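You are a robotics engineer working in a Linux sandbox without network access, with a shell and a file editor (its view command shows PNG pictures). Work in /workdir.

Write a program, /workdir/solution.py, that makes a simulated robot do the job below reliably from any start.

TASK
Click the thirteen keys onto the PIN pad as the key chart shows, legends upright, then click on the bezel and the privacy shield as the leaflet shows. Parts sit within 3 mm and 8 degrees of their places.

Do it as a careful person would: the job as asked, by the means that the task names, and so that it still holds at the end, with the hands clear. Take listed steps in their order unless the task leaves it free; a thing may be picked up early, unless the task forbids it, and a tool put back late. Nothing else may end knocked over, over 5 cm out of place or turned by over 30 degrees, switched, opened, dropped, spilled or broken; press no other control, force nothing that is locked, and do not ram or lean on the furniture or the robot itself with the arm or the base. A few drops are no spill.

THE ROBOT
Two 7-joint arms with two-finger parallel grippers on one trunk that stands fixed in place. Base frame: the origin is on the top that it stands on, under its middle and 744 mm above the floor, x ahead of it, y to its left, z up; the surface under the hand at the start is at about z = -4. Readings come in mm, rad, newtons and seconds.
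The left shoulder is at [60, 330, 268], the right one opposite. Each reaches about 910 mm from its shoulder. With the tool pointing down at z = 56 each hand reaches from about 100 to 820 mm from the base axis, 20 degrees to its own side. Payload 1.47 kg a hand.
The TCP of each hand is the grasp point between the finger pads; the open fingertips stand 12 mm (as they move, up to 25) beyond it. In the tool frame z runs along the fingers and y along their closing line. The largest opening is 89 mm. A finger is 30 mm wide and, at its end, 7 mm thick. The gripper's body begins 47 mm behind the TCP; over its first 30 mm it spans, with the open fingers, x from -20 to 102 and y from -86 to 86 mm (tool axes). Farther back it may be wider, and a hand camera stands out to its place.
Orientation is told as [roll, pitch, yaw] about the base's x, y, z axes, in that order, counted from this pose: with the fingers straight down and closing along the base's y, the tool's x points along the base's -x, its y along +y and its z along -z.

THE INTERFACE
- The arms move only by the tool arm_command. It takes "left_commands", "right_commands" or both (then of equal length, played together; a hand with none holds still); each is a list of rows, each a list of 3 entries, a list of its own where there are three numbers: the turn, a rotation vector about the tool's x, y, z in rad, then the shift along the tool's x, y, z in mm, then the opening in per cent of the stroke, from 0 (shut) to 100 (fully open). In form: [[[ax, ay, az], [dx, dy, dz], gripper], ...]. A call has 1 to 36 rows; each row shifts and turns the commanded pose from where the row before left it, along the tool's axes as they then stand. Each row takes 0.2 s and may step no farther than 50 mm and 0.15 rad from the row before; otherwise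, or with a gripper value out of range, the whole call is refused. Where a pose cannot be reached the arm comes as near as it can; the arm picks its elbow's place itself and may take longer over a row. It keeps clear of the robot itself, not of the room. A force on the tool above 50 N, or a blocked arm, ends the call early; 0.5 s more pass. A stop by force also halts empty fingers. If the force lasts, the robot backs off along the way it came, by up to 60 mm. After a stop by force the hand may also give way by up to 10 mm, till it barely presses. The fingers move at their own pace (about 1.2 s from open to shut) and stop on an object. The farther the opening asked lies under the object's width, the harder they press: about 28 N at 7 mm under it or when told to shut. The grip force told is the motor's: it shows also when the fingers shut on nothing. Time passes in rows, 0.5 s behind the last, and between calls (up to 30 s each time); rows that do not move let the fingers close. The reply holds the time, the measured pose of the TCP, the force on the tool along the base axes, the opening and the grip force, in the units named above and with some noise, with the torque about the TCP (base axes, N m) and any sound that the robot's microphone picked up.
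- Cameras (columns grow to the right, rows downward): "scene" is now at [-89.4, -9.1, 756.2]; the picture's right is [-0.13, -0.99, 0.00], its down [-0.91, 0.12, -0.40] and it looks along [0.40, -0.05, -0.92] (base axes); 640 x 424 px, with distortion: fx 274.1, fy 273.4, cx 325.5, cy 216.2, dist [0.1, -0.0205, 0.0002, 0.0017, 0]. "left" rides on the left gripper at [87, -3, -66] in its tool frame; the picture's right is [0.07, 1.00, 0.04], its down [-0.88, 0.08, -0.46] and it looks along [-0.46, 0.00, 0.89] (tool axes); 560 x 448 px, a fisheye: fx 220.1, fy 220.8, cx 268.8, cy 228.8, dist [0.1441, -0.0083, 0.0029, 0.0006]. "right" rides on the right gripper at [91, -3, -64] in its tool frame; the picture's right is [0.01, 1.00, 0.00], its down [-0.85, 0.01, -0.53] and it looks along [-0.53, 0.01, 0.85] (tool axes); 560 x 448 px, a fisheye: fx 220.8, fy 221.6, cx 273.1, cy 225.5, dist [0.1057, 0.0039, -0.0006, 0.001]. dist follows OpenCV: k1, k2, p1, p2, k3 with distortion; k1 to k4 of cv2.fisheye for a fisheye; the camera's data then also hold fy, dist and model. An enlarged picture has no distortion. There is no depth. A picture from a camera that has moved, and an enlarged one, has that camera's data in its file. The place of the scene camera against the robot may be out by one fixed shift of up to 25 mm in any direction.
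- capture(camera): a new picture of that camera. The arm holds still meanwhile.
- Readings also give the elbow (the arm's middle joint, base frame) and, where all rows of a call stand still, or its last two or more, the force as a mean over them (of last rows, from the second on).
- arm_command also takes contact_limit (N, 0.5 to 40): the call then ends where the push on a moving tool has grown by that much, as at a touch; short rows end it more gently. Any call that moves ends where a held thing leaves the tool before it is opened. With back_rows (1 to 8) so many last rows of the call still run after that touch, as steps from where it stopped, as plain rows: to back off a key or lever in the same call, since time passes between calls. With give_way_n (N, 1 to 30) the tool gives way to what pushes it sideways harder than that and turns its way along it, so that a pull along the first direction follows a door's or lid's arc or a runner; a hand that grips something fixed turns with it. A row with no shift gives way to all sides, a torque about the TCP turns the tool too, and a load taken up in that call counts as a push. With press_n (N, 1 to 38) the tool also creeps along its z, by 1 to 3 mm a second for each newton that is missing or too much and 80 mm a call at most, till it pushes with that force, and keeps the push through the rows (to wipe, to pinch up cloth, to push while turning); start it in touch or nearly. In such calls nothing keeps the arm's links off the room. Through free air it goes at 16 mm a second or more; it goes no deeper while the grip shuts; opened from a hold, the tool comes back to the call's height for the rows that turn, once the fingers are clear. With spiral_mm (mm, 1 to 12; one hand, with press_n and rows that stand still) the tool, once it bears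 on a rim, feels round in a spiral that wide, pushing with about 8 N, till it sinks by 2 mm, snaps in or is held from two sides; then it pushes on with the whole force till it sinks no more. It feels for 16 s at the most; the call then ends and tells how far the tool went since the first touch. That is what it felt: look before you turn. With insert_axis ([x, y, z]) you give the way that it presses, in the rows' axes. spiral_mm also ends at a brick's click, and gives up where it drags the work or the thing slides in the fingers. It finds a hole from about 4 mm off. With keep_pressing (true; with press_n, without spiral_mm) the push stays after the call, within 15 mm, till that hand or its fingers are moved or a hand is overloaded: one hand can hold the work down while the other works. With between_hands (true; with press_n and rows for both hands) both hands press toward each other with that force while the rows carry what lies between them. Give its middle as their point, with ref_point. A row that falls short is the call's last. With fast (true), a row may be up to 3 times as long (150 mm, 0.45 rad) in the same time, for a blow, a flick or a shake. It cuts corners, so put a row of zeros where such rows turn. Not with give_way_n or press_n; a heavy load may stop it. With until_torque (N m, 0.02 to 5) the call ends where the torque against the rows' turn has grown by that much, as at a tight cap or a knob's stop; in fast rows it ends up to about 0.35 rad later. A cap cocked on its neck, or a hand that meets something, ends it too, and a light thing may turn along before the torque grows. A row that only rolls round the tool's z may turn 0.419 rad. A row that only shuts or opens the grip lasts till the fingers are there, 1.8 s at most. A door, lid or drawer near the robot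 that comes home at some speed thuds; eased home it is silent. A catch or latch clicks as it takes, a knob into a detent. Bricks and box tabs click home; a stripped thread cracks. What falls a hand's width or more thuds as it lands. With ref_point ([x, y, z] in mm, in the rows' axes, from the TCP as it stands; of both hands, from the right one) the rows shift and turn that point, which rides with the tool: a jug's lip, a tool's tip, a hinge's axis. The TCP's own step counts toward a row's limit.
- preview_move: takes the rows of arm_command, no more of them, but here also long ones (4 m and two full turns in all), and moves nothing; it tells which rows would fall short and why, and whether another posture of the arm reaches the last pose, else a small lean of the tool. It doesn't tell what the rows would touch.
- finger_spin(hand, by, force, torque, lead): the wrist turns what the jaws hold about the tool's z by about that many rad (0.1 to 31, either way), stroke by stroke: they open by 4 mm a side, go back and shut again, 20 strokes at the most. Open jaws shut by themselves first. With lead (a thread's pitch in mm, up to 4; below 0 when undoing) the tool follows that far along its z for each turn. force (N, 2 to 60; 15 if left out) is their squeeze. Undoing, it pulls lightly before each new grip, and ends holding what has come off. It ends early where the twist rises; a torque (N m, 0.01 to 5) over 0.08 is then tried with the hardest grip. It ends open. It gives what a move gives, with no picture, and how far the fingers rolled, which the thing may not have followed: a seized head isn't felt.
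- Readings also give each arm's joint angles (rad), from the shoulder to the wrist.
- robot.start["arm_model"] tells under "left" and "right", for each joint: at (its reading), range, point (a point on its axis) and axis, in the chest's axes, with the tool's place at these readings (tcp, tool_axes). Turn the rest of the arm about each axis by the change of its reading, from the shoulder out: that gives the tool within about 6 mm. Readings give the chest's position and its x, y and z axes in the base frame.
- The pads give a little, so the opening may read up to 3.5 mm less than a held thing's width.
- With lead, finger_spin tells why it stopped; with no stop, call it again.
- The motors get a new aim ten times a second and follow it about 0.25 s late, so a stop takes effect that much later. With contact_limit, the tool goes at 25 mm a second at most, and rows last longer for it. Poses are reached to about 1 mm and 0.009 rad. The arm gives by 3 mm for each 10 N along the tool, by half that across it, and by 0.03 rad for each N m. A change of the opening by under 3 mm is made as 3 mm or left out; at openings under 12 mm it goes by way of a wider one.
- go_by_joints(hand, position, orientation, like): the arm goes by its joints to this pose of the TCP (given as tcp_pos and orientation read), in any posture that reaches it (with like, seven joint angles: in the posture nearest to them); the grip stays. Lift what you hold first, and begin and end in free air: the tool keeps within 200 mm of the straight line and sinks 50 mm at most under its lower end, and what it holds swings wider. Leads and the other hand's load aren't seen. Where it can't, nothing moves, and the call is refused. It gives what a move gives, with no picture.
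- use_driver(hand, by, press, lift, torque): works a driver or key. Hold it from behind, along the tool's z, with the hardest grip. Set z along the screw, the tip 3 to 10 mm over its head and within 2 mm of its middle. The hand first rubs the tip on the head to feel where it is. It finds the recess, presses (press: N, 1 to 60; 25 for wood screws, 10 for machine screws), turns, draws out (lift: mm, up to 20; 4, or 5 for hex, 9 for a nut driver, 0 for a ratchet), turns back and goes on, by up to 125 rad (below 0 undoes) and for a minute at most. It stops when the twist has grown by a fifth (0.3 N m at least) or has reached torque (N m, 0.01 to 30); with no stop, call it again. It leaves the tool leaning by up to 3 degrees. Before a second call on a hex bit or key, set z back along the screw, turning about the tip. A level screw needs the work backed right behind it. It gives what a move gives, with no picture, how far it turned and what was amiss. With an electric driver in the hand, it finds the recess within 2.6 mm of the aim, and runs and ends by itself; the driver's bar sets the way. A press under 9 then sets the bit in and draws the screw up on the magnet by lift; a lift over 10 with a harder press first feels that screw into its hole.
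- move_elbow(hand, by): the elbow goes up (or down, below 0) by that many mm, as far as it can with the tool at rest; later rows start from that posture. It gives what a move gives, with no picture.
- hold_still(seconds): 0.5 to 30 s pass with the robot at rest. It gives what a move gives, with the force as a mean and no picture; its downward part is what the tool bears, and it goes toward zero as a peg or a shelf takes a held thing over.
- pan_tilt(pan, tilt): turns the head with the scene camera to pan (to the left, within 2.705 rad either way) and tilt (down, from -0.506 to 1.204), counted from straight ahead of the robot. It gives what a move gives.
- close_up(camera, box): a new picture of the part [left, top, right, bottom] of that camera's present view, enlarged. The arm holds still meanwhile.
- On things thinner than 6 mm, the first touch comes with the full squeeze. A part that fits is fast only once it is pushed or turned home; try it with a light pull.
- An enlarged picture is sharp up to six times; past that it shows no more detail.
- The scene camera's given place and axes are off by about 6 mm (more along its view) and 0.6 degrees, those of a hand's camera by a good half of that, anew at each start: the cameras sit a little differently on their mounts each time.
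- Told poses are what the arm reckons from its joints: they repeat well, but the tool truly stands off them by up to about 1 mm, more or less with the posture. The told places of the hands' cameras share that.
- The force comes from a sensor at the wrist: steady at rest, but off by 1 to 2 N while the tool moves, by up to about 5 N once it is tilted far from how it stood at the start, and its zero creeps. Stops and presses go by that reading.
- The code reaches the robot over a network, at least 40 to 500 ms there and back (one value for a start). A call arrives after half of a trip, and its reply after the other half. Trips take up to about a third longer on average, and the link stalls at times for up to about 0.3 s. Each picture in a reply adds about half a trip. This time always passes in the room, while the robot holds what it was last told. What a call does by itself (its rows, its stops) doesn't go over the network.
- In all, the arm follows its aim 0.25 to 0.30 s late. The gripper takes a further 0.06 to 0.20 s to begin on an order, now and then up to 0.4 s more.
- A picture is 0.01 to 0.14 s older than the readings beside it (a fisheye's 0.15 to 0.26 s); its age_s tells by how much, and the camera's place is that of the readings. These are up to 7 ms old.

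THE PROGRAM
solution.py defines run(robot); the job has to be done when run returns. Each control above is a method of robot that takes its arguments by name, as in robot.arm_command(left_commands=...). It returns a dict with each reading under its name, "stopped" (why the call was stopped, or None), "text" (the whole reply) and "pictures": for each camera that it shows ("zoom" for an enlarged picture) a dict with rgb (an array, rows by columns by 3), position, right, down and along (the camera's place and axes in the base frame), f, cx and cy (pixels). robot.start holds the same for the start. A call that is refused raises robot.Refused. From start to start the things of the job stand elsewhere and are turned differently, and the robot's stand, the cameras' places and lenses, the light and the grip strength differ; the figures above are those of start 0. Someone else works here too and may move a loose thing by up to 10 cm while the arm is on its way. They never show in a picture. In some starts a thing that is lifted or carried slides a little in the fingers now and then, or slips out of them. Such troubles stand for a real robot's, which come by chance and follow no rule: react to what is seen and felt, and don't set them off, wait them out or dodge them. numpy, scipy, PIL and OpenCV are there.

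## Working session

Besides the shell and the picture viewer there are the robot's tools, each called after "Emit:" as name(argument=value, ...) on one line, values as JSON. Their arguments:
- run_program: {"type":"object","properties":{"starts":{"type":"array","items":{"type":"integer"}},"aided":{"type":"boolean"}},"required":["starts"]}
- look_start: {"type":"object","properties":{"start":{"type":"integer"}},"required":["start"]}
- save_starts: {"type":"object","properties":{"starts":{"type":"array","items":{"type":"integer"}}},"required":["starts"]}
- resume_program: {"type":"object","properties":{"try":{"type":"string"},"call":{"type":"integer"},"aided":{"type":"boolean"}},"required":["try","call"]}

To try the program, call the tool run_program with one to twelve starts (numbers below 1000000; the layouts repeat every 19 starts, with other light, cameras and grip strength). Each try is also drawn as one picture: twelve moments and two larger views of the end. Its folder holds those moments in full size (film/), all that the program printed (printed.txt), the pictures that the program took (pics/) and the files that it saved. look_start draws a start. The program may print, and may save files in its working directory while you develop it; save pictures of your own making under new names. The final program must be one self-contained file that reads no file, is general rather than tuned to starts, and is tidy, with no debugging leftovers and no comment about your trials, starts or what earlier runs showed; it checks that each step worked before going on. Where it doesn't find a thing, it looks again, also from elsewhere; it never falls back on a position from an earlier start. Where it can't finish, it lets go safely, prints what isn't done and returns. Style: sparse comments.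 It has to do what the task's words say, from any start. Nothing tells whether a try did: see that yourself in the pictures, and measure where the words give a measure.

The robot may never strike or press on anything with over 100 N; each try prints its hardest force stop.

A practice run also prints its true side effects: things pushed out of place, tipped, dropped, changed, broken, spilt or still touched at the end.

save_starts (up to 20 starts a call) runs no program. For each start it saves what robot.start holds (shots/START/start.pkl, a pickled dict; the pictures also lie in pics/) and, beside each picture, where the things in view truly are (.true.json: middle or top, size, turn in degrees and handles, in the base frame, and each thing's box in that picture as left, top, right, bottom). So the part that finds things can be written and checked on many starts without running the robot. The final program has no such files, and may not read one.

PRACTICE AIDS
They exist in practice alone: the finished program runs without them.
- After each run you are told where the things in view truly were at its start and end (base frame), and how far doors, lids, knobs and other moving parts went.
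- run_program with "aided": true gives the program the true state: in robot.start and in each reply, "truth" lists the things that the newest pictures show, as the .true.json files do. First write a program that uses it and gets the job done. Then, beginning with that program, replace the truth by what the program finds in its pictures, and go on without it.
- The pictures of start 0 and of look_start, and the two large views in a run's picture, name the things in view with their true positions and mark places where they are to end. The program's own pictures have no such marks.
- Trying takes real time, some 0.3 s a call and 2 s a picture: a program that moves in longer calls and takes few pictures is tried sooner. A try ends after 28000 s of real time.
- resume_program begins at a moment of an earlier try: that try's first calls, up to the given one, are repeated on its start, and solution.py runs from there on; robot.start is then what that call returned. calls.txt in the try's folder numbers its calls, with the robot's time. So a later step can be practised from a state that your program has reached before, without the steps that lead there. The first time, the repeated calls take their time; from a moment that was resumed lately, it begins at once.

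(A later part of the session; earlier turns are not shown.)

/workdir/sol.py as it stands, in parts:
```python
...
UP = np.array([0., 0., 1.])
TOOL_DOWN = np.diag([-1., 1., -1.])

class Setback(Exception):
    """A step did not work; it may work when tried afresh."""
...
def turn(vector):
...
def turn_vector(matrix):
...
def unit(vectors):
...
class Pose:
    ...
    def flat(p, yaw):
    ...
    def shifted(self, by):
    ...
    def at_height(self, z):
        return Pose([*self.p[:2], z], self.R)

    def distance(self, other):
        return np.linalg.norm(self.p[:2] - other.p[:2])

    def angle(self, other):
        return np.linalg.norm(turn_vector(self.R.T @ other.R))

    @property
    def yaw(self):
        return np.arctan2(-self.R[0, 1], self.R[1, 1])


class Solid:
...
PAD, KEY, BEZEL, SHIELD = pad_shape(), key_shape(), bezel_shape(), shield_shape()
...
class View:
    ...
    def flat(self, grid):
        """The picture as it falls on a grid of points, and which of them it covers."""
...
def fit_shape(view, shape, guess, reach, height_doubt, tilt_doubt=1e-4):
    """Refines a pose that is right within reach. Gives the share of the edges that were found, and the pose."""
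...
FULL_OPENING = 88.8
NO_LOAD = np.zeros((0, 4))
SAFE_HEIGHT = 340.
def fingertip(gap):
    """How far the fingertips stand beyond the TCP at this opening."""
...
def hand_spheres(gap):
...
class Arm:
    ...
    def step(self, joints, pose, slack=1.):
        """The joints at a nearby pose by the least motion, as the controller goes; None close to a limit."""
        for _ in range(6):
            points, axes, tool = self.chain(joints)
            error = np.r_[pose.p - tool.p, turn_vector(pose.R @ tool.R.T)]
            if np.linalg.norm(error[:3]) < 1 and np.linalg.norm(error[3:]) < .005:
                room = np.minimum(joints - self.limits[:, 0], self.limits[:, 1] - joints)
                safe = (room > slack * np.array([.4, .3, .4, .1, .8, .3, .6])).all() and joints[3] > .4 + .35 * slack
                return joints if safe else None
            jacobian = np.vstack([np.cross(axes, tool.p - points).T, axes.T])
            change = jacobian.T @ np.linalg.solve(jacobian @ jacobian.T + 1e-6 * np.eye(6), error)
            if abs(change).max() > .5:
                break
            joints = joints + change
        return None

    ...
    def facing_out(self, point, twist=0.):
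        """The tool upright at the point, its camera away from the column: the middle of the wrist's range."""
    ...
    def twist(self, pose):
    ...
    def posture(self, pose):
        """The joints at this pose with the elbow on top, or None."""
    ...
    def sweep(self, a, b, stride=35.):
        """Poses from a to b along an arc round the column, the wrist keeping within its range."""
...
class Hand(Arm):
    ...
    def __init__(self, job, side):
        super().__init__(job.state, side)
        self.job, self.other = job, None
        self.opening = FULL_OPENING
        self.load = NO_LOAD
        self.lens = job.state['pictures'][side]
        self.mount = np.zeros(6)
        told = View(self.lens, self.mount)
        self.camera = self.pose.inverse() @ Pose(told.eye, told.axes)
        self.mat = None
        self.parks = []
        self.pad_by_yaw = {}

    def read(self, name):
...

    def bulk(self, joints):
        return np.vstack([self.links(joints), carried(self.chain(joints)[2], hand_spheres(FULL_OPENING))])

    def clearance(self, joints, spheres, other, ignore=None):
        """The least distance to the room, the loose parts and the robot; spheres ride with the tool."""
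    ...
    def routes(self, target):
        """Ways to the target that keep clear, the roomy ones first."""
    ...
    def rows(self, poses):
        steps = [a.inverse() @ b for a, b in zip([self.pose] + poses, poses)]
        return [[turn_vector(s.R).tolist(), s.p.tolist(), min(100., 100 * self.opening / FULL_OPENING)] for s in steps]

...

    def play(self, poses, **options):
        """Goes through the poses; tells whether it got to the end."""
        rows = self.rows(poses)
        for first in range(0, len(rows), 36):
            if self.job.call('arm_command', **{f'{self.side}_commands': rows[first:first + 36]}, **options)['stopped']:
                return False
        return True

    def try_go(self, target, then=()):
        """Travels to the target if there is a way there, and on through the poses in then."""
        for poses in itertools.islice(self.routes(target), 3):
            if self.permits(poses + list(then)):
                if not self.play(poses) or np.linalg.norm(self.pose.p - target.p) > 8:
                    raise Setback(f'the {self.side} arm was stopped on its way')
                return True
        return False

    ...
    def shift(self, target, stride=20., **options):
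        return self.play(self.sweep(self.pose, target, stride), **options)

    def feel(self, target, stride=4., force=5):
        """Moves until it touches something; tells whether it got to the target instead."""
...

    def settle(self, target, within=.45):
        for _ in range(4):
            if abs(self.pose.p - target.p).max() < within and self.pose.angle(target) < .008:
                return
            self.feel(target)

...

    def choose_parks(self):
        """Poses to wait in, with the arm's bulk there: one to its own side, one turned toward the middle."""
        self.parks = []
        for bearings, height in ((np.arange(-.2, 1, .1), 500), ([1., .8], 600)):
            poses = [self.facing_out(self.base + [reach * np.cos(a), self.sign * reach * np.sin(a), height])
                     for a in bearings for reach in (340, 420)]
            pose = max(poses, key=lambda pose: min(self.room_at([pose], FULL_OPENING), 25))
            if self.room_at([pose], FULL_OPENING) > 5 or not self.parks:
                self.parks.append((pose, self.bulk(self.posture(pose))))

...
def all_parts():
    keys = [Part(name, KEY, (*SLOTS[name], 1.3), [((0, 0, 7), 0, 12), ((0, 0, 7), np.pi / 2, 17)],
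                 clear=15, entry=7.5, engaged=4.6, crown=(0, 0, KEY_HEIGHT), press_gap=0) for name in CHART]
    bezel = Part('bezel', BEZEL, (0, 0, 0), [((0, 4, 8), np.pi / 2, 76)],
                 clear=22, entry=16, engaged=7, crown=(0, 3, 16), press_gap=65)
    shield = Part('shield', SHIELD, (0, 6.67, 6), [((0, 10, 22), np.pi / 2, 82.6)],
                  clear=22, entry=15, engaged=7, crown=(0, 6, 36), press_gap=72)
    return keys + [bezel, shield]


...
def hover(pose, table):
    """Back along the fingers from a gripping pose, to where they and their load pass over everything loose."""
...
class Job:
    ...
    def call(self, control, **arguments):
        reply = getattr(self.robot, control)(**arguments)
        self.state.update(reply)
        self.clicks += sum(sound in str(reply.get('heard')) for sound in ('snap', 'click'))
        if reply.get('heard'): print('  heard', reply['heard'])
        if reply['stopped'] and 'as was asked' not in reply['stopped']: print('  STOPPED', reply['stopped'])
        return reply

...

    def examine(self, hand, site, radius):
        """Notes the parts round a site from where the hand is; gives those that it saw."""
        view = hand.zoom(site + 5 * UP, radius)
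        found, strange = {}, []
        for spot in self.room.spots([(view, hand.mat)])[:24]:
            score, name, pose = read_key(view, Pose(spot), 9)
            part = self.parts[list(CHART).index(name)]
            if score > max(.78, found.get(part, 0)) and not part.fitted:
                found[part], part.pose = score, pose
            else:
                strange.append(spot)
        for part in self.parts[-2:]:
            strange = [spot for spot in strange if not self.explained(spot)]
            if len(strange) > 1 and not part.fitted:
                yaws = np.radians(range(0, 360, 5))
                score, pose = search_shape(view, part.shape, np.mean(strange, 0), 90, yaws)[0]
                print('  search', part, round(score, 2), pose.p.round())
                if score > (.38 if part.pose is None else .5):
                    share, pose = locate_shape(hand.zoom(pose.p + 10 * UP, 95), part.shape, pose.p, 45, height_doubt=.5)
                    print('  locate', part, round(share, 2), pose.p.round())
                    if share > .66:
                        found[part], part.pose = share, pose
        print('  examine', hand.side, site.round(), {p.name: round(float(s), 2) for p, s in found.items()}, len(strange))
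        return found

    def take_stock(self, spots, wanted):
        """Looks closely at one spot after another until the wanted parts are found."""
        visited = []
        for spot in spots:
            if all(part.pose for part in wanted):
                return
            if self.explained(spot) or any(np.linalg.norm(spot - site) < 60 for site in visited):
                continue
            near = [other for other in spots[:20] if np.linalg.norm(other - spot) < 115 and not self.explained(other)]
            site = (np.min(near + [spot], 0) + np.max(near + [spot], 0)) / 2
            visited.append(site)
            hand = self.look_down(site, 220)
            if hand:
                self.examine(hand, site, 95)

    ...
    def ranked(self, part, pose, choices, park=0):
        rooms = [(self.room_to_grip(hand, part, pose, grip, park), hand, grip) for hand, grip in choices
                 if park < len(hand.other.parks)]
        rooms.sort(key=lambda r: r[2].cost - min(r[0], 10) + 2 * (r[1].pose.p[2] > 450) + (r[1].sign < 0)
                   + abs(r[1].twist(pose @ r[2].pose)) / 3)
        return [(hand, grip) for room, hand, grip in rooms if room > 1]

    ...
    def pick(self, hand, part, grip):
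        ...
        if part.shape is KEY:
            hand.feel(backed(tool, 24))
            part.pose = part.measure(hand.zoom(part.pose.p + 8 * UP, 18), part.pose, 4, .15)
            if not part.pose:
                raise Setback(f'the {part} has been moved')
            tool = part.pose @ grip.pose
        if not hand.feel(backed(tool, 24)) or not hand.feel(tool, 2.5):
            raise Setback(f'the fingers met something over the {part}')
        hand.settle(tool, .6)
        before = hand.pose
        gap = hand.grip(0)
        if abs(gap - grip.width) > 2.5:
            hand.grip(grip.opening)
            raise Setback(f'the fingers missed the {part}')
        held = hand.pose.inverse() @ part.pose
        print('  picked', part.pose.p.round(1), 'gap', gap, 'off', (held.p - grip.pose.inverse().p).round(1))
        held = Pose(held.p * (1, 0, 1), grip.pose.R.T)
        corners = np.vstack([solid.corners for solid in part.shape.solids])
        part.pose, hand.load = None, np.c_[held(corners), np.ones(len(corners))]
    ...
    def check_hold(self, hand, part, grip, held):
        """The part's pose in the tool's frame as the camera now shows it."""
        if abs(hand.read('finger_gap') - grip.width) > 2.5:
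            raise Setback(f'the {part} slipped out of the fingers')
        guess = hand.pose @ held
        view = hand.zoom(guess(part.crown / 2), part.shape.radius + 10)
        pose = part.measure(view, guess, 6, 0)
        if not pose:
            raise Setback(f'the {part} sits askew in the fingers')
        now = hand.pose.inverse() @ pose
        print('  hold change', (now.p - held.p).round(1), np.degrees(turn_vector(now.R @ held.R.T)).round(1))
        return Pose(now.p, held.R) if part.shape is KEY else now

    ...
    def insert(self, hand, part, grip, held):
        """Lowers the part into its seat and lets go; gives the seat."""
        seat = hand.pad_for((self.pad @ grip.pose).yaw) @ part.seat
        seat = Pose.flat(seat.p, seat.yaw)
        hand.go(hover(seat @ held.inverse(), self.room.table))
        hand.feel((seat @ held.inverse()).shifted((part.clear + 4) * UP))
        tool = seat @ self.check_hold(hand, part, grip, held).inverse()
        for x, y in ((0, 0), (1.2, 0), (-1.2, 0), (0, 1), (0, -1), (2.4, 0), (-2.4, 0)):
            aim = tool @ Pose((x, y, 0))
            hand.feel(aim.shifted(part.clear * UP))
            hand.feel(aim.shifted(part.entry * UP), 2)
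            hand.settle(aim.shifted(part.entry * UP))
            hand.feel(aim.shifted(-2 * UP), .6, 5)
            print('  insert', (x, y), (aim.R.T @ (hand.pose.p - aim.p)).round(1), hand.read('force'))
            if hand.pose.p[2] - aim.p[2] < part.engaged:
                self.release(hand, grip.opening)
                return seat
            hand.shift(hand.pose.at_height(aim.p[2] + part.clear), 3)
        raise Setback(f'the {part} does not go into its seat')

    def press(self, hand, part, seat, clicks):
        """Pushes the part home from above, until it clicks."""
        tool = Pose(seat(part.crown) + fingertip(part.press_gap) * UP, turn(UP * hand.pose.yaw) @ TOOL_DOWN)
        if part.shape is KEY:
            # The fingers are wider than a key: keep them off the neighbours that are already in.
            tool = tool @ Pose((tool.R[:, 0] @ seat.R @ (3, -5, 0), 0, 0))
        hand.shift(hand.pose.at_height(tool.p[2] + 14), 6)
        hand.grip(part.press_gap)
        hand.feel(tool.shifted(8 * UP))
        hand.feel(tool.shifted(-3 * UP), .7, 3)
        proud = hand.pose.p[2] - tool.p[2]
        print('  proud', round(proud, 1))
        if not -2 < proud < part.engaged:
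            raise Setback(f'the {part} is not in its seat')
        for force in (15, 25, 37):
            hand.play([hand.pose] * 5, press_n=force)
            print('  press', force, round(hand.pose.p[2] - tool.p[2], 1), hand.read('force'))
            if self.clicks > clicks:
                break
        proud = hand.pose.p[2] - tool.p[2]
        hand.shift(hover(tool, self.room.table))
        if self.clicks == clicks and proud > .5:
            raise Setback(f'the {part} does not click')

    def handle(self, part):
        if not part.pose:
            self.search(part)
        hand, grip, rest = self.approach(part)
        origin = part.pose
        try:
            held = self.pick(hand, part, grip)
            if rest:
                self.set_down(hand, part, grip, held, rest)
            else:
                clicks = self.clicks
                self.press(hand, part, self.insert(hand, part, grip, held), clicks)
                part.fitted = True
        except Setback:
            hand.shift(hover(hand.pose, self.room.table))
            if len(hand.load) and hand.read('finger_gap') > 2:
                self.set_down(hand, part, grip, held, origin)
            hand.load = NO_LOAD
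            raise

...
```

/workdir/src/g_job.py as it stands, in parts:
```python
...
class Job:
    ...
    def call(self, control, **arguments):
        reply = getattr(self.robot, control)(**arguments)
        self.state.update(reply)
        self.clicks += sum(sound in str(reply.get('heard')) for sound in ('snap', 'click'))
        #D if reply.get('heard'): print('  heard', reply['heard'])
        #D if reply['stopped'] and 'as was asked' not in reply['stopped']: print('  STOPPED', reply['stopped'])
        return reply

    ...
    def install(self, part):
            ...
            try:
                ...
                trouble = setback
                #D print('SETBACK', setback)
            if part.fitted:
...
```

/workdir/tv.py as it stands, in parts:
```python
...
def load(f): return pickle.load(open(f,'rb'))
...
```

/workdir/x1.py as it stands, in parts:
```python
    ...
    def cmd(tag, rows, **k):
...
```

View /workdir/pics/m.png

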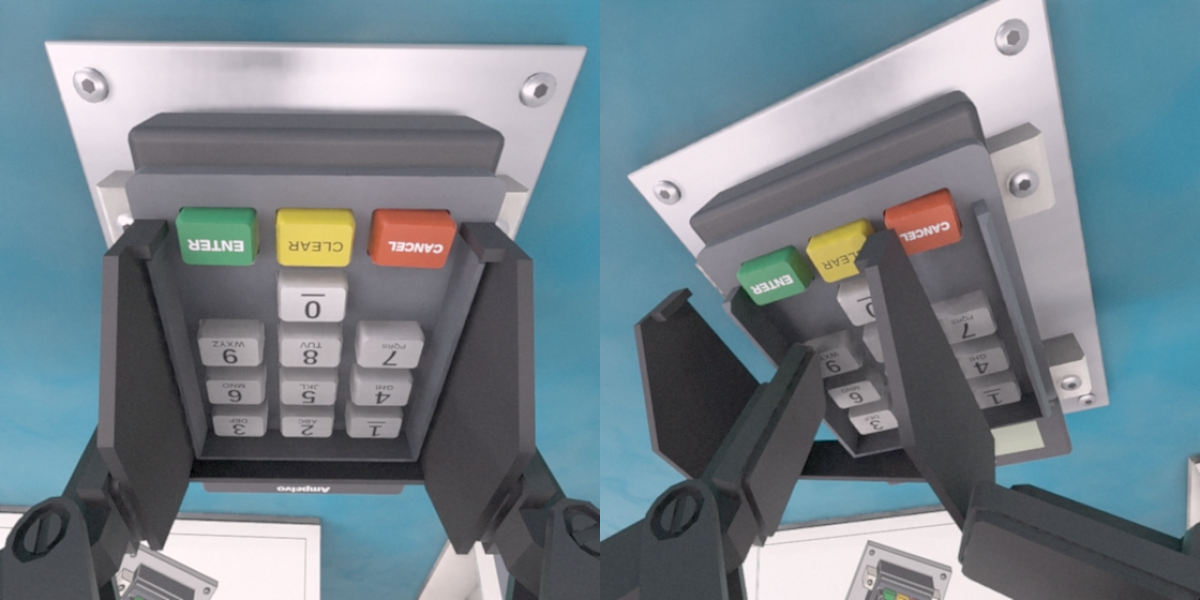

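```bash
cd /workdir && cat > t9.py <<'E'
from tv import *
L=load('runs/007_start0/log.pkl');st={};cmd={};D={'left':[],'right':[]}
P=lambda h:Pose(st[h+'_tcp_pos'],Rotation.from_euler('xyz',st[h+'_orientation']).as_matrix()@TOOL_DOWN)
for k,(n,a,r) in enumerate(L):
    st.update(r)
    if n=='go_by_joints': cmd[a['hand']]=Pose(a['position'],turn(UP*a['orientation'][2])@TOOL_DOWN);print('gbj',(P(a['hand']).p-a['position']).round(1))
    if n!='arm_command': continue
    h='left' if 'left_commands' in a else 'right'
    if cmd.get(h):
        for t,s,g in a[h+'_commands']: cmd[h]=cmd[h]@Pose(s,turn(t))
    if r['stopped']:
        cmd[h]=P(h)
        if k<130: print(k,r['stopped'])
    elif a.get('press_n'): cmd[h]=None
    elif cmd.get(h):
        d=P(h).p-cmd[h].p;D[h].append([k,*d,*turn_vector(P(h).R@cmd[h].R.T)*1000])
for h in D:
    d=np.array(D[h]);print(h,len(d),d.mean(0).round(2),d.std(0).round(2));print(d[:24].round(1))
print(L[126][2]['text'][:300]); print(L[126][2]['text'][-300:])
E
python3 t9.py
```

```text
gbj [-0.4 -0.3  0.6]
gbj [-0.1  0.3  0.3]
37 stopped in row 14 (right hand): the force on the tool changed by as much as was asked; the commanded pose now lies on the row's line, as far along as the tool got
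39 stopped in row 11 (right hand): the force on the tool changed by as much as was asked; the commanded pose now lies on the row's line, as far along as the tool got
64 stopped in row 15 (left hand): the force on the tool changed by as much as was asked; the commanded pose now lies on the row's line, as far along as the tool got
66 stopped in row 9 (left hand): the force on the tool changed by as much as was asked; the commanded pose now lies on the row's line, as far along as the tool got
120 stopped in row 15 (right hand): the force on the tool changed by as much as was asked; the commanded pose now lies on the row's line, as far along as the tool got
125 stopped in row 14 (right hand): the force on the tool changed by as much as was asked; the commanded pose now lies on the row's line, as far along as the tool got
left 118 [322.86  -0.16   0.04   0.33   0.75  -1.63  -1.15] [162.69   0.77   0.73   0.74   3.59   3.41   3.01]
[[ 11.    0.1  -0.3  -0.2  -4.4  -0.9   1.7]
 [ 13.    0.4  -1.   -0.6  -2.4   2.6  -1.9]
 [ 15.    0.3  -0.5  -1.2  -2.2   0.3  -0.4]
 [ 18.    0.8   0.2  -1.7  -4.2  -0.   -1.8]
 [ 44.   -1.1  -0.9   0.2  -2.6   2.5  -1.7]
 [ 47.   -0.1  -0.9  -0.3  -0.1   3.7  -4.5]
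 [ 50.    0.   -1.1  -0.7  -7.4  -0.8  -7.5]
 [ 53.   -0.6  -1.5  -1.1  -4.4  -1.    1.7]
 [ 56.   -0.3  -1.2  -1.8   0.9   2.7  -1.9]
 [ 59.   -0.2  -0.3  -1.1  -6.1   3.1  -1.1]
 [ 62.    0.1  -0.7  -0.9  -6.6  -3.9  -8.7]
 [ 63.    0.2  -1.8  -0.2  -6.4  -0.9  -4.2]
 [ 65.   -0.2   0.2   0.1   0.    0.    0. ]
 [ 67.   -0.2   0.3   0.1   3.9  -2.2  -2.5]
 [ 69.   -0.4  -0.7   0.5   7.9  -0.2   1.5]
 [ 73.    0.   -0.8   1.2   7.5  -1.2  -3.6]
 [ 76.   -1.1   0.2  -0.5   5.1  -9.4  -4.7]
 [ 79.   -0.4  -0.9  -0.4   8.   -3.7  -3.4]
 [ 82.   -0.9  -0.4   0.1  -0.   -3.3   3.2]
 [ 85.   -0.9  -0.5   0.   -1.8  -2.4  -0.3]
 [ 88.   -1.1  -1.1   2.    5.5  -2.9  -2.7]
 [213.   -3.4  -2.   -0.    6.6  -9.5  -8.3]
 [226.   -0.5   0.6   0.7   5.2  -1.8  -2.6]
 [228.   -0.1   0.6   0.7   2.8  -7.3  -3.7]]
right 73 [272.73  -0.52   0.32   0.72   1.14   0.36   1.04] [238.1    1.38   0.77   1.03   2.39   2.21   3.44]
[[  3.   -0.1   0.3   0.   -0.9  -2.5   2.1]
 [  5.    0.5   0.2  -0.8   0.6  -0.1  -2.9]
 [  7.    0.9   0.5  -0.2  -1.3  -0.8   5.3]
 [ 20.    2.4   0.1   1.   -1.3  -0.8  -2. ]
 [ 23.    1.    1.5  -0.6  -2.9   4.4   1.5]
 [ 26.    1.9   0.2  -0.5   1.8   0.9  -3.8]
 [ 29.    1.7   0.6  -0.3  -0.3  -0.9  -1.7]
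 [ 32.    1.4   1.   -0.2  -0.1   2.1  -0.5]
 [ 35.    1.6   1.   -0.6  -2.    3.2  -3.7]
 [ 36.    1.    1.3  -0.   -4.9   5.4  -2.9]
 [ 38.   -0.2   0.2   0.1   2.   -0.1   0. ]
 [ 40.   -0.7   0.1   0.3  -0.1  -2.   -0.2]
 [ 42.   -1.3  -0.5   1.3   4.2  -0.8   2.2]
 [ 90.    0.1   0.6   1.    5.5   3.9   7.4]
 [ 93.   -2.1  -0.    0.8   1.2  -1.7   2.8]
 [ 96.   -2.5  -0.5   2.4  -1.5   0.8   7. ]
 [100.   -3.6   1.4   2.7   5.4   3.    1.4]
 [102.   -3.1   1.3   2.2   5.4   3.    4.8]
 [103.   -2.8   1.6   2.1   4.3   4.6   8.2]
 [105.   -2.1   1.4   2.2   2.9   1.3   7.8]
 [106.   -2.8   1.9   3.1   1.5  -2.    7.5]
 [107.   -3.4   2.    2.7   0.1  -5.3   7.2]
 [108.   -3.3   2.1   2.4   0.7   1.1   6.8]
 [109.   -3.2   2.    2.8   0.7   1.1   6.8]]
t: 236.6
left_tcp_pos: [393.1, 395.7, 502.0]
left_orientation: [-0.005, 0.004, -2.946]
left_force: [0.0, 0.5, -0.3]
left_mean force: [-0.06, 0.39, -0.31]
left_wrist_torque: [-0.07, 0.0, -0.01]
left_finger_gap: 88.8
left_finger_force: 0.0
left_joint angles: [0.222, -0.316, -0.291, 1.534, -0.101, 1.90
[0.103, 0.3, 0.778, 2.299, -0.356, 0.656, -1.934]
right_elbow: [178.0, -281.0, 536.9]
right joints allow a turn about the tool's z of: [5.236, -1.571]
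chest position: [0.1, -0.0, 267.9]
chest axes: [[1.0, 0.0, 0.0002], [0.0, 1.0, 0.0], [-0.0002, 0.0, 1.0]]
head pan, tilt: [-0.129, 1.161]
heard: snap
```

```bash
cd /workdir && cat > t9.py <<'E'
from tv import *
L=load('runs/007_start0/log.pkl');st={};D={'left':[],'right':[]}
P=lambda h:Pose(st[h+'_tcp_pos'],Rotation.from_euler('xyz',st[h+'_orientation']).as_matrix()@TOOL_DOWN)
for k,(n,a,r) in enumerate(L):
    if n!='arm_command': st.update(r);continue
    h='left' if 'left_commands' in a else 'right'
    c=P(h);c0=c;st.update(r)
    for t,s,g in a[h+'_commands']: c=c@Pose(s,turn(t))
    bad=r['stopped'] or a.get('press_n') or L[k-1][1].get('press_n')
    D[h].append([k,*((P(h).p-c.p)*(np.nan if bad else 1)),np.linalg.norm(c.p-c0.p),*turn_vector(P(h).R@c.R.T)*1000*(np.nan if bad else 1)])
for h in D:
    d=np.array(D[h]);ok=~np.isnan(d[1:,1]+d[:-1,1])&(d[1:,4]>.1)&(d[:-1,4]>.1)
    print(h,np.nanstd(d[d[:,4]>.1],0).round(2),[round(np.corrcoef(d[1:,i][ok],d[:-1,i][ok])[0,1],2) for i in(1,2,3,5,6,7)],'still',np.nanstd(d[d[:,4]<.01],0).round(2))
    ok&=(d[1:,4]<30)&(d[:-1,4]<30)
    print(' short',ok.sum(),d[1:][ok].std(0).round(2),[round(np.corrcoef(d[1:,i][ok],d[:-1,i][ok])[0,1],2) for i in(1,2,3,5,6,7)])
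E
python3 t9.py
```

```text
left [132.53   0.54   0.48   0.51  96.14   3.15   3.29   3.07] [np.float64(-0.33), np.float64(-0.29), np.float64(-0.27), np.float64(-0.38), np.float64(-0.26), np.float64(-0.37)] still [110.39   0.36   0.25   0.29   0.     1.78   1.62   0.88]
 short 70 [113.39   0.44   0.46   0.47   8.61   3.52   3.65   3.53] [np.float64(-0.48), np.float64(-0.43), np.float64(-0.56), np.float64(-0.48), np.float64(-0.32), np.float64(-0.39)]
right [208.81   0.53   0.49   0.61 111.51   2.97   2.97   3.02] [np.float64(-0.35), np.float64(-0.42), np.float64(-0.24), np.float64(-0.24), np.float64(-0.38), np.float64(-0.47)] still [213.56   0.12   0.19   0.31   0.     1.68   0.95   1.62]
 short 28 [178.77   0.45   0.45   0.51   7.9    2.77   3.41   2.8 ] [np.float64(-0.32), np.float64(-0.55), np.float64(-0.56), np.float64(-0.34), np.float64(-0.51), np.float64(-0.43)]
```

```bash
cd /workdir && cat > x1.py <<'E'


def run(robot):
    st = dict(robot.start)
    h = 'right'
    def pose():
        return Pose(st[h + '_tcp_pos'], Rotation.from_euler('xyz', st[h + '_orientation']).as_matrix() @ TOOL_DOWN)
    def cmd(tag, rows, **k):
        r = robot.arm_command(**{h + '_commands': rows}, **k); st.update(r)
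        t = [t for t in r['truth'] if 'shield' in t['name']][0]
        print(tag, st[h + '_tcp_pos'], st[h + '_orientation'], st[h + '_force'], st[h + '_wrist_torque'], st[h + '_finger_gap'], r.get('heard') or '', (r['stopped'] or '')[:20], t['centre'], t['tilt'])
        return r
    Z = [0, 0, 0]
    cmd('open', [[Z, Z, 100]])
    z = st[h + '_tcp_pos'][2]
    cmd('up', [[Z, [0, 0, -(98 - z) / 5], 100]] * 5)
    d = pose().R.T @ (np.array([332.4, -3.8, 98]) - pose().p)
    G = 73.1 / .888
    cmd('turn', [[[0, 0, .125], (d / 2).tolist(), G]] * 2)
    cmd('g', [[Z, Z, G]])
    zero = np.array(st[h + '_force'])
    cmd('down', [[Z, [0, 0, .7], G]] * 25, contact_limit=3)
    out = unit(np.array([272., 326, 0]))
    for f in (7, 14, 21, 28, 35, 42, 20, 3):
        felt = np.array(st[h + '_force']) - zero
        m = f - felt[2]
        step = -m * (.2 * UP + .05 * out) + .12 * felt * [1, 1, 0]
        cmd(f'top {f} {step.round(1)}', [[Z, (pose().R.T @ step / 2).tolist(), G]] * 2)
    cmd('up', [[Z, [0, 0, -5], G]] * 6)
    robot.close_up(camera=h, box=[130, 100, 420, 390])
E
python3 build.py x1.py rec.py
```

```text
(no output)
```

Emit:
resume_program(try="007_start0", call=608, aided=true)

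```text
start 0: the program ran to its end; ended at 1112 s after 15 calls; force stops 0; side effects: pad shield is still touched; picture: runs/009_start0/film.png
truly, at the start (base frame, mm): number one key middle [470.0, 181.0, 2.0], turned -147.0 degrees; number two key middle [368.0, -236.0, 2.0], turned 117.0 degrees; number three key middle [300.0, 130.0, 2.0], turned 169.0 degrees; number four key middle [382.0, -155.0, 2.0], turned -3.0 degrees; number five key middle [167.0, 273.0, 2.0], turned -23.0 degrees; number six key middle [189.0, 121.0, 2.0], turned 24.0 degrees; number seven key middle [143.0, 38.0, 2.0], turned 155.0 degrees; number eight key middle [210.0, -154.0, 2.0], turned 157.0 degrees; number nine key middle [296.0, -123.0, 2.0], turned -91.0 degrees; number zero key middle [261.0, 119.0, 2.0], turned 125.0 degrees; cancel key middle [289.0, 179.0, 2.0], turned 89.0 degrees; clear key middle [313.0, -330.0, 2.0], turned -87.0 degrees; enter key middle [177.0, -179.0, 2.0], turned -154.0 degrees; key bezel middle [111.0, -56.0, 4.0], turned 78.0 degrees; privacy shield middle [389.0, 170.0, 14.0], turned 76.0 degrees; key chart middle [613.0, 193.0, 129.0], turned -93.0 degrees
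truly, at the end (base frame, mm): number one key middle [351.0, 17.0, 33.0], turned -94.0 degrees; number two key middle [349.0, -5.0, 33.0], turned -94.0 degrees; number three key middle [348.0, -27.0, 33.0], turned -94.0 degrees; number four key middle [334.0, 18.0, 33.0], turned -93.0 degrees; number five key middle [332.0, -4.0, 33.0], turned -94.0 degrees; number six key middle [331.0, -26.0, 33.0], turned -94.0 degrees; number seven key middle [317.0, 19.0, 33.0], turned -94.0 degrees; number eight key middle [315.0, -3.0, 33.0], turned -94.0 degrees; number nine key middle [314.0, -25.0, 33.0], turned -93.0 degrees; number zero key middle [298.0, -2.0, 33.0], turned -93.0 degrees; cancel key middle [283.0, 21.0, 33.0], turned -97.0 degrees; clear key middle [281.0, -1.0, 33.0], turned -94.0 degrees; enter key middle [280.0, -23.0, 33.0], turned -94.0 degrees; key bezel middle [317.0, -3.0, 34.0], turned -93.0 degrees; privacy shield middle [322.0, -3.0, 51.0], turned -93.0 degrees; pin pad leaflet middle [590.0, -222.0, 129.0], turned -97.0 degrees
open [331.4, -4.3, 70.6] [0.002, 0.005, -0.063] [-1.0, -0.6, -1.5] [0.08, -0.14, -0.02] 88.8   [323.0, -3.0, 52.0] 0
up [332.0, -4.4, 98.0] [0.002, 0.005, -0.063] [-0.5, -0.7, -1.3] [0.1, -0.08, -0.02] 88.8   [323.0, -3.0, 52.0] 0
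turn [332.3, -4.4, 97.8] [0.002, 0.005, -0.311] [-0.8, -0.6, -1.2] [0.08, -0.13, -0.02] 72.8   [323.0, -3.0, 52.0] 0
g [332.3, -4.4, 97.8] [0.002, 0.005, -0.309] [-0.7, -0.7, -1.1] [0.09, -0.1, -0.02] 72.8   [323.0, -3.0, 52.0] 0
down [332.8, -3.7, 87.7] [0.0, 0.005, -0.309] [-1.1, -1.0, -0.1] [0.13, -0.14, -0.01] 73.2  stopped in row 19 (r [323.0, -3.0, 52.0] 0
top 7 [-0.2 -0.3 -1.2] [332.3, -3.6, 87.6] [0.002, 0.004, -0.307] [-0.4, -0.3, 1.2] [0.13, -0.14, -0.01] 73.2   [322.0, -3.0, 52.0] 0
top 14 [-0.3 -0.4 -2.3] [332.3, -4.0, 87.2] [0.004, 0.004, -0.309] [-0.3, -0.9, 4.9] [0.1, -0.11, -0.01] 73.6   [322.0, -4.0, 52.0] 0
top 21 [-0.4 -0.6 -3. ] [332.1, -5.0, 84.7] [0.0, 0.003, -0.313] [-2.7, -4.5, 11.1] [-0.11, 0.05, -0.06] 80.4   [323.0, -3.0, 52.0] 0
top 28 [-0.7 -1.1 -3.2] [332.6, -4.2, 86.5] [0.003, -0.002, -0.314] [0.4, 0.1, 9.8] [0.11, -0.13, -0.01] 74.4   [323.0, -3.0, 52.0] 0
top 35 [-0.6 -0.8 -4.8] [332.4, -3.9, 86.1] [0.002, -0.005, -0.314] [-4.7, -4.7, 24.1] [-0.28, 0.01, 0.04] 72.4 snap  [322.0, -3.0, 50.0] 0
top 42 [-1.  -1.1 -3.4] [332.4, -4.7, 84.1] [0.006, -0.005, -0.314] [-2.8, -3.8, 25.8] [-0.14, -0.03, 0.04] 77.2   [322.0, -3.0, 50.0] 0
top 20 [-0.  -0.1  1.4] [331.9, -4.9, 85.6] [0.009, -0.002, -0.314] [-3.8, -3.9, 27.5] [-0.21, 0.0, 0.0] 73.2   [322.0, -3.0, 50.0] 0
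top 3 [0.4 0.6 5.1] [332.1, -5.0, 84.2] [0.007, -0.004, -0.316] [3.2, 0.8, 8.9] [0.24, -0.11, -0.19] 77.2   [322.0, -3.0, 51.0] 0
up [329.4, -9.1, 86.2] [-0.009, 0.0, -0.316] [-0.1, -2.1, 0.4] [0.18, -0.08, -0.02] 73.6  stopped in row 3 (ri [322.0, -3.0, 51.0] 0
calls 16 real 21 cpu 0
```

```bash
cd /workdir && python3 - <<'E'
s=open('x1.py').read()
s=s.replace("G = 73.1 / .888","G = 74 / .888").replace("[[[0, 0, .125], (d / 2).tolist(), G]] * 2","[[[0, 0, .133], (d / 3).tolist(), G]] * 3")
a=s.index("    for f in (7");b=s.index("    cmd('up', [[Z, [0, 0, -5]")
s=s[:a]+'''    for f in (10, 18, 26, 32, 38, 38, 20, 8, 2):
        felt = np.array(st[h + '_force']) - zero
        m = f - felt[2]
        step = -m * .07 * out + .1 * felt * [1, 1, 0]
        cmd(f'top {f} {step.round(1)}', [[Z, (pose().R.T @ step / 2).tolist(), G]] * 2 + [[Z, Z, G]] * 3, press_n=f)
'''+s[b:]
open('x1.py','w').write(s)
E
python3 build.py x1.py rec.py
```

```text
(no output)
```

Emit:
resume_program(try="007_start0", call=608, aided=true)

```text
start 0: the program ran to its end; ended at 1120 s after 16 calls; force stops 0; side effects: none; picture: runs/010_start0/film.png
truly, at the start (base frame, mm): number one key middle [470.0, 181.0, 2.0], turned -147.0 degrees; number two key middle [368.0, -236.0, 2.0], turned 117.0 degrees; number three key middle [300.0, 130.0, 2.0], turned 169.0 degrees; number four key middle [382.0, -155.0, 2.0], turned -3.0 degrees; number five key middle [167.0, 273.0, 2.0], turned -23.0 degrees; number six key middle [189.0, 121.0, 2.0], turned 24.0 degrees; number seven key middle [143.0, 38.0, 2.0], turned 155.0 degrees; number eight key middle [210.0, -154.0, 2.0], turned 157.0 degrees; number nine key middle [296.0, -123.0, 2.0], turned -91.0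 degrees; number zero key middle [261.0, 119.0, 2.0], turned 125.0 degrees; cancel key middle [289.0, 179.0, 2.0], turned 89.0 degrees; clear key middle [313.0, -330.0, 2.0], turned -87.0 degrees; enter key middle [177.0, -179.0, 2.0], turned -154.0 degrees; key bezel middle [111.0, -56.0, 4.0], turned 78.0 degrees; privacy shield middle [389.0, 170.0, 14.0], turned 76.0 degrees; key chart middle [613.0, 193.0, 129.0], turned -93.0 degrees
truly, at the end (base frame, mm): number one key middle [351.0, 17.0, 33.0], turned -94.0 degrees; number two key middle [349.0, -5.0, 33.0], turned -94.0 degrees; number three key middle [348.0, -27.0, 33.0], turned -94.0 degrees; number four key middle [334.0, 18.0, 33.0], turned -93.0 degrees; number five key middle [332.0, -4.0, 33.0], turned -94.0 degrees; number six key middle [331.0, -26.0, 33.0], turned -94.0 degrees; number seven key middle [317.0, 19.0, 33.0], turned -94.0 degrees; number eight key middle [315.0, -3.0, 33.0], turned -94.0 degrees; number nine key middle [314.0, -25.0, 33.0], turned -93.0 degrees; number zero key middle [298.0, -2.0, 33.0], turned -93.0 degrees; cancel key middle [283.0, 21.0, 33.0], turned -97.0 degrees; clear key middle [281.0, -1.0, 33.0], turned -94.0 degrees; enter key middle [280.0, -23.0, 33.0], turned -94.0 degrees; key bezel middle [317.0, -3.0, 34.0], turned -93.0 degrees; privacy shield middle [322.0, -3.0, 51.0], turned -93.0 degrees; pin pad leaflet middle [590.0, -222.0, 129.0], turned -97.0 degrees
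open [331.4, -4.3, 70.6] [0.002, 0.005, -0.063] [-1.0, -0.6, -1.5] [0.08, -0.14, -0.02] 88.8   [323.0, -3.0, 52.0] 0
up [332.0, -4.4, 98.0] [0.002, 0.005, -0.063] [-0.5, -0.7, -1.3] [0.1, -0.08, -0.02] 88.8   [323.0, -3.0, 52.0] 0
turn [332.3, -4.4, 97.8] [0.002, 0.005, -0.464] [-0.8, -0.6, -1.4] [0.09, -0.12, -0.03] 74.0   [323.0, -3.0, 52.0] 0
g [332.3, -4.3, 97.8] [0.002, 0.005, -0.463] [-0.8, -0.7, -1.3] [0.09, -0.12, -0.03] 74.0   [323.0, -3.0, 52.0] 0
down [332.9, -3.7, 87.4] [0.0, 0.005, -0.463] [-1.0, -0.4, -0.2] [0.03, -0.12, -0.02] 74.0  stopped in row 19 (r [323.0, -3.0, 52.0] 0
top 10 [-0.4 -0.4  0. ] [333.6, -2.4, 87.0] [0.002, 0.001, -0.463] [-0.3, -0.9, 7.6] [-0.01, -0.16, -0.04] 73.6   [323.0, -3.0, 52.0] 0
top 18 [-0.4 -0.5  0. ] [334.6, -1.6, 85.7] [0.009, -0.004, -0.466] [-2.7, -1.7, 18.0] [-0.08, -0.07, -0.03] 74.0   [323.0, -3.0, 51.0] 1
top 26 [-0.5 -0.5  0. ] [334.8, -1.3, 83.2] [0.005, -0.009, -0.464] [-2.6, -2.8, 22.3] [-0.16, -0.07, -0.15] 78.8   [323.0, -3.0, 51.0] 1
top 32 [-0.6 -0.7  0. ] [334.3, -0.7, 81.5] [0.004, -0.007, -0.466] [-5.1, -1.9, 27.6] [-0.33, -0.01, -0.25] 79.2 snap  [322.0, -3.0, 50.0] 0
top 38 [-0.8 -0.6  0. ] [334.4, -0.4, 81.2] [0.005, -0.009, -0.466] [-5.9, -3.4, 36.9] [-0.59, -0.02, -0.29] 80.0   [322.0, -3.0, 50.0] 0
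top 38 [-0.5 -0.3  0. ] [334.4, -0.3, 80.9] [0.004, -0.009, -0.466] [-6.6, -3.6, 38.2] [-0.66, -0.05, -0.3] 80.4   [322.0, -3.0, 50.0] 0
top 20 [0.3 0.8 0. ] [333.6, -2.0, 83.5] [0.012, -0.007, -0.466] [-1.7, -0.9, 19.9] [0.01, -0.16, -0.26] 76.8   [322.0, -3.0, 50.0] 0
top 8 [0.5 0.7 0. ] [332.3, -4.0, 85.8] [0.005, -0.002, -0.466] [-0.9, -3.2, 12.5] [-0.18, -0.07, -0.02] 73.6   [322.0, -3.0, 51.0] 0
top 2 [0.5 0.4 0. ] [332.1, -4.2, 86.7] [0.004, 0.0, -0.464] [0.4, -0.4, 2.2] [-0.07, -0.15, 0.01] 72.0   [322.0, -3.0, 51.0] 0
up [330.6, -4.5, 94.0] [0.0, 0.002, -0.463] [-0.9, -0.8, -1.2] [0.1, -0.13, -0.01] 74.8  stopped in row 2 (ri [322.0, -3.0, 51.0] 0
calls 17 real 32 cpu 0
```

```bash
cd /workdir && python3 - <<'E'
s=open('x1.py').read()
s=s.replace("G = 74 / .888","G = 71 / .888").replace(".133]",".1]").replace("[332.4, -3.8, 98]","[322.4, -3.5, 98]")
a=s.index("    for f in (10");b=s.index("    cmd('up', [[Z, [0, 0, -5]")
s=s[:a]+'''    p0 = pose().p
    for f in (8, 14, 16, 18, 20, 22, 24, 30, 38, 15, 2):
        felt = np.array(st[h + '_force']) - zero
        m = f - felt[2]
        step = -m * .15 * out + (.1 * felt + p0 - pose().p) * [1, 1, 0] * .7
        cmd(f'top {f} {step.round(1)}', [[Z, (pose().R.T @ step / 2).tolist(), G]] * 2 + [[Z, Z, G]] * 3, press_n=f)
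'''+s[b:]
open('x1.py','w').write(s)
E
python3 build.py x1.py rec.py
```

```text
(no output)
```

Emit:
resume_program(try="007_start0", call=608, aided=true)

```text
start 0: the program ran to its end; ended at 1125 s after 18 calls; force stops 0; side effects: none; picture: runs/011_start0/film.png
truly, at the start (base frame, mm): number one key middle [470.0, 181.0, 2.0], turned -147.0 degrees; number two key middle [368.0, -236.0, 2.0], turned 117.0 degrees; number three key middle [300.0, 130.0, 2.0], turned 169.0 degrees; number four key middle [382.0, -155.0, 2.0], turned -3.0 degrees; number five key middle [167.0, 273.0, 2.0], turned -23.0 degrees; number six key middle [189.0, 121.0, 2.0], turned 24.0 degrees; number seven key middle [143.0, 38.0, 2.0], turned 155.0 degrees; number eight key middle [210.0, -154.0, 2.0], turned 157.0 degrees; number nine key middle [296.0, -123.0, 2.0], turned -91.0 degrees; number zero key middle [261.0, 119.0, 2.0], turned 125.0 degrees; cancel key middle [289.0, 179.0, 2.0], turned 89.0 degrees; clear key middle [313.0, -330.0, 2.0], turned -87.0 degrees; enter key middle [177.0, -179.0, 2.0], turned -154.0 degrees; key bezel middle [111.0, -56.0, 4.0], turned 78.0 degrees; privacy shield middle [389.0, 170.0, 14.0], turned 76.0 degrees; key chart middle [613.0, 193.0, 129.0], turned -93.0 degrees
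truly, at the end (base frame, mm): number one key middle [351.0, 17.0, 33.0], turned -94.0 degrees; number two key middle [349.0, -5.0, 33.0], turned -94.0 degrees; number three key middle [348.0, -27.0, 33.0], turned -94.0 degrees; number four key middle [334.0, 18.0, 33.0], turned -93.0 degrees; number five key middle [332.0, -4.0, 33.0], turned -94.0 degrees; number six key middle [331.0, -26.0, 33.0], turned -94.0 degrees; number seven key middle [317.0, 19.0, 33.0], turned -94.0 degrees; number eight key middle [315.0, -3.0, 33.0], turned -94.0 degrees; number nine key middle [314.0, -25.0, 33.0], turned -93.0 degrees; number zero key middle [298.0, -2.0, 33.0], turned -93.0 degrees; cancel key middle [283.0, 21.0, 33.0], turned -97.0 degrees; clear key middle [281.0, -1.0, 33.0], turned -94.0 degrees; enter key middle [280.0, -23.0, 33.0], turned -94.0 degrees; key bezel middle [317.0, -3.0, 34.0], turned -93.0 degrees; privacy shield middle [322.0, -3.0, 51.0], turned -93.0 degrees; pin pad leaflet middle [590.0, -222.0, 129.0], turned -97.0 degrees
open [331.4, -4.3, 70.6] [0.002, 0.005, -0.063] [-1.0, -0.6, -1.5] [0.08, -0.14, -0.02] 88.8   [323.0, -3.0, 52.0] 0
up [332.0, -4.4, 98.0] [0.002, 0.005, -0.063] [-0.5, -0.7, -1.3] [0.1, -0.08, -0.02] 88.8   [323.0, -3.0, 52.0] 0
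turn [322.3, -2.1, 97.7] [0.002, 0.004, -0.358] [-0.6, -0.7, -1.3] [0.1, -0.09, -0.02] 70.8   [323.0, -3.0, 52.0] 0
g [322.6, -2.3, 97.7] [0.002, 0.003, -0.356] [-0.6, -0.7, -1.2] [0.1, -0.09, -0.02] 70.8   [323.0, -3.0, 52.0] 0
down [322.9, -2.6, 88.2] [0.0, 0.003, -0.356] [-0.9, -0.8, -0.3] [0.08, -0.1, -0.02] 71.2  stopped in row 18 (r [323.0, -4.0, 52.0] 0
top 8 [-0.7 -0.8  0. ] [323.4, -1.3, 86.5] [0.004, 0.0, -0.363] [-1.4, -0.9, 6.5] [0.08, -0.14, -0.01] 73.6   [323.0, -3.0, 52.0] 0
top 14 [-1.  -1.6  0. ] [323.1, -1.7, 86.4] [0.009, 0.0, -0.364] [-1.1, -0.9, 13.1] [0.05, -0.16, 0.0] 70.0 snap  [322.0, -3.0, 50.0] 0
top 16 [-0.3 -0.8  0. ] [323.2, -2.2, 86.1] [0.011, 0.0, -0.364] [-2.5, -0.2, 15.7] [0.09, -0.16, -0.04] 70.4   [322.0, -3.0, 50.0] 0
top 18 [-0.4 -0.4  0. ] [323.1, -2.3, 85.5] [0.009, -0.007, -0.365] [-4.4, -4.4, 25.9] [-0.34, -0.11, -0.01] 72.4   [322.0, -3.0, 50.0] 0
top 20 [0.3 0.3 0. ] [322.8, -2.5, 82.6] [0.012, -0.004, -0.367] [-3.4, -1.7, 18.7] [-0.06, -0.09, -0.04] 78.8   [322.0, -3.0, 50.0] 0
top 22 [-0.3 -0.4  0. ] [323.2, -1.7, 85.6] [0.012, -0.005, -0.367] [-2.8, -0.8, 22.9] [-0.15, -0.11, -0.02] 70.8   [322.0, -3.0, 50.0] 0
top 24 [-0.4 -0.6  0. ] [323.2, -1.2, 84.1] [0.01, -0.01, -0.366] [-4.6, -2.5, 27.5] [-0.25, -0.13, -0.06] 74.4   [322.0, -3.0, 50.0] 0
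top 30 [-0.6 -1.3  0. ] [323.0, -2.1, 83.9] [0.019, -0.011, -0.366] [-3.7, -1.6, 29.7] [-0.12, -0.15, -0.04] 74.8   [322.0, -3.0, 50.0] 0
top 38 [-1.  -1.2  0. ] [323.3, -1.1, 82.2] [0.016, -0.012, -0.366] [-4.4, -1.1, 37.4] [-0.31, -0.1, -0.02] 77.6   [322.0, -3.0, 50.0] 0
top 15 [1.7 1.6 0. ] [322.6, -3.9, 88.2] [0.007, -0.005, -0.366] [-2.9, -1.3, 19.2] [-0.31, -0.11, -0.1] 64.4   [322.0, -3.0, 50.0] 0
top 2 [1.8 3.  0. ] [322.3, -3.8, 87.2] [-0.002, 0.0, -0.363] [-1.0, -0.6, -1.2] [0.07, -0.16, -0.02] 70.8  stopped in row 5 (ri [322.0, -3.0, 51.0] 0
up [322.2, -3.5, 118.3] [0.0, 0.0, -0.363] [-0.8, -0.7, -1.3] [0.11, -0.12, -0.02] 70.8   [322.0, -3.0, 51.0] 0
calls 19 real 36 cpu 0
```

```bash
cd /workdir && cat > ed.py <<'E'
def sub(f, *pairs):
    f='src/'+f if not f.endswith('.py') or '_' in f[:2] else f
    import glob
    f=glob.glob(f+'*')[0]
    s=open(f).read()
    for a,b in zip(pairs[::2],pairs[1::2]):
        if isinstance(a,tuple):
            i=s.index(a[0]);j=s.index(a[1],i+1) if a[1] else len(s)
            s=s[:i]+b+s[j:]
        else:
            assert s.count(a)==1,(s.count(a),a)
            s=s.replace(a,b)
    open(f,'w').write(s)
E
git init -q . 2>/dev/null; printf 'runs\nshots\npics\nstart0\n__pycache__\n' > .gitignore; git add -A >/dev/null 2>&1; git -c user.name=a -c user.email=a@b commit -qm v1
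python3 - <<'E'
from ed import sub
sub('a_', '''    def distance(self, other):
        return np.linalg.norm(self.p[:2]''','''    def toward(self, other, share):
        return Pose(self.p + share * (other.p - self.p), self.R @ turn(share * turn_vector(self.R.T @ other.R)))

    def distance(self, other):
        return np.linalg.norm(self.p[:2]''')
sub('e_','''        self.opening = FULL_OPENING
        self.load = NO_LOAD
''','''        self.aim, self.opening = self.pose, FULL_OPENING
        self.load = NO_LOAD
''',
'zip([self.pose] + poses, poses)','zip([self.aim] + poses, poses)',
('    def play(self','    def try_go'),'''    def command(self, rows, **options):
        return not self.job.call('arm_command', **{f'{self.side}_commands': rows}, **options)['stopped']

    def play(self, poses, **options):
        """Goes through the poses; tells whether it got to the end."""
        rows, travel = self.rows(poses), np.linalg.norm(poses[-1].p - self.aim.p)
        done = all(self.command(rows[first:first + 36], **options) for first in range(0, len(rows), 36))
        # Rows count from the commanded pose, round which the measured one scatters.
        self.aim = poses[-1].toward(self.pose, min(1, .3 + travel / 150)) if done else self.pose
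        return done

''',
'''        for poses in itertools.islice(self.routes(target), 3):''','''        self.unwind()
        for poses in itertools.islice(self.routes(target), 3):''',
'self.play(self.sweep(self.pose, target, stride), **options)','self.play(self.sweep(self.aim, target, stride), **options)',
('    def settle(','    def choose_parks'),'''    def back_off(self, target):
        if not any(self.shift(target, 10) for _ in range(3)):
            raise Setback(f'the {self.side} hand is caught')

    def bear_down(self, force, touch, zero):
        """Pushes from the pose of first touch, steering against the outward drift of the loaded arm."""
        felt = self.read('force') - zero
        outward = unit(touch.p * LEVEL - self.base)
        step = .7 * (.1 * felt + touch.p - self.pose.p) * LEVEL - .15 * (force - felt[2]) * outward
        self.command(self.rows([self.aim.shifted(step * share) for share in (.5, 1, 1, 1, 1)]), press_n=force)
        self.aim = self.pose

    def grip(self, opening):
        self.opening = opening
        self.command(self.rows([self.aim]))
        return self.gap

    def take_posture(self, pose):
        angles = Rotation.from_matrix(pose.R @ TOOL_DOWN).as_euler('xyz')
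        self.job.call('go_by_joints', hand=self.side, position=pose.p.tolist(), orientation=angles.tolist(),
                      like=self.posture(pose).tolist())
        self.aim = self.pose

    def straighten(self):
        """Rises over all that stands on the bench and takes the posture with the elbow on top."""
        if self.pose.p[2] < SAFE_HEIGHT - 5:
            self.shift(self.pose.at_height(SAFE_HEIGHT))
        self.take_posture(self.facing_out(self.pose.p))

    def unwind(self):
        """Brings the elbow back on top when it has crept aside and the empty hand is in free air."""
        joints = self.posture(self.pose)
        if joints is not None and abs(joints - self.joints).max() > .35 and not len(self.load):
            spheres, other = hand_spheres(self.gap), self.other.bulk(self.other.joints)
            if all(self.clearance(between, spheres, other) > 25 for between in np.linspace(self.joints, joints, 7)):
                self.take_posture(self.pose)

''',
'''    def bulk(self, joints):''','''    @property
    def gap(self):
        return float(self.read('finger_gap'))

    def bulk(self, joints):''')
sub('a_',"TOOL_DOWN = ","LEVEL = np.array([1., 1., 0.])\nTOOL_DOWN = ")
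sub('f_','crown=(0, 3, 16), press_gap=65','crown=(0, 2, 16), press_gap=63.5','crown=(0, 6, 36), press_gap=72','crown=(0, 0, 36), press_gap=71')
sub('g_','''        hand.settle(tool, .6)
        before = hand.pose
''','',
'''            hand.settle(aim.shifted(part.entry * UP))
''','',
('    def press(self','    def handle'),'''    def press(self, hand, part, seat, clicks):
        """Pushes the part home from above, until it clicks."""
        tool = Pose(seat(part.crown) + fingertip(part.press_gap) * UP, turn(UP * hand.pose.yaw) @ TOOL_DOWN)
        if part.shape is KEY:
            # The fingers are wider than a key: keep them off the neighbours that are already in.
            tool = tool @ Pose((tool.R[:, 0] @ seat.R @ (3, -5, 0), 0, 0))
        else:
            # Fingertips that lie aslant across the thin walls cannot slip off them.
            tool = tool @ Pose.flat((0, 0, 0), np.copysign(.3, hand.twist(tool)))
        hand.shift(hand.aim.at_height(tool.p[2] + 14), 6)
        hand.grip(part.press_gap)
        hand.feel(tool.shifted(8 * UP))
        zero = hand.read('force')
        hand.feel(tool.shifted(-3 * UP), .7, 3)
        touch = hand.pose
        #D print('  proud', round(touch.p[2] - tool.p[2], 1), end=' ')
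        if not -2 < touch.p[2] - tool.p[2] < part.engaged:
            raise Setback(f'the {part} is not in its seat')
        for force in (10, 17, 24, 31, 38):
            hand.bear_down(force, touch, zero)
            if self.clicks > clicks:
                break
        #D print('press', force, (hand.pose.p - tool.p).round(1), hand.read('force'), hand.gap, self.clicks - clicks, end=' ')
        hand.bear_down(2, touch, zero)
        proud = hand.pose.p[2] - tool.p[2]
        #D print('after', round(proud, 1))
        hand.back_off(hover(tool, self.room.table))
        if self.clicks == clicks and proud > .5:
            raise Setback(f'the {part} does not click')

''',
"        #D if reply.get('heard'): print('  heard', reply['heard'])","        #D if reply.get('heard') not in (None, 'snap'): print('  HEARD', reply['heard'])",
"print('  STOPPED', reply['stopped'])","print('  STOPPED', reply['stopped'][:90], self.state['t'])",
"def examine(self, hand, site, radius):","def examine(self, hand, site, radius, large=()):",
'''            if score > max(.78, found.get(part, 0)) and not part.fitted:''','''            if score > max(.74, found.get(part, 0)) and not part.fitted and fit_shape(view, KEY, pose, .5, .15)[0] > .35:''',
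"for part in self.parts[-2:]:\n            strange","for part in large:\n            strange",
"self.examine(hand, site, 95)","self.examine(hand, site, 95, self.parts[-2:])",
'''        rooms.sort(key=lambda r: r[2].cost - min(r[0], 10) + 2 * (r[1].pose.p[2] > 450) + (r[1].sign < 0)
''','''        rooms.sort(key=lambda r: r[2].cost - min(r[0], 10) + (r[1].pose.p[2] > 450) + r[1].sign * pose.p[1] / 100
''',
"hand.read('finger_gap') - grip.width","hand.gap - grip.width","hand.read('finger_gap') > 2","hand.gap > 2",
"            hand.shift(hover(hand.pose, self.room.table))","            hand.back_off(hover(hand.pose, self.room.table))",
"#D print('SETBACK', setback)","#D print('SETBACK', setback, self.state['t'])",
"for _ in range(4):\n            try","for _ in range(6):\n            try")
E
python3 build.py rec.py; python3 -m pyflakes sol.py 2>&1 | head
```

```text
python3.13: No module named pyflakesbash: git: command not found
```

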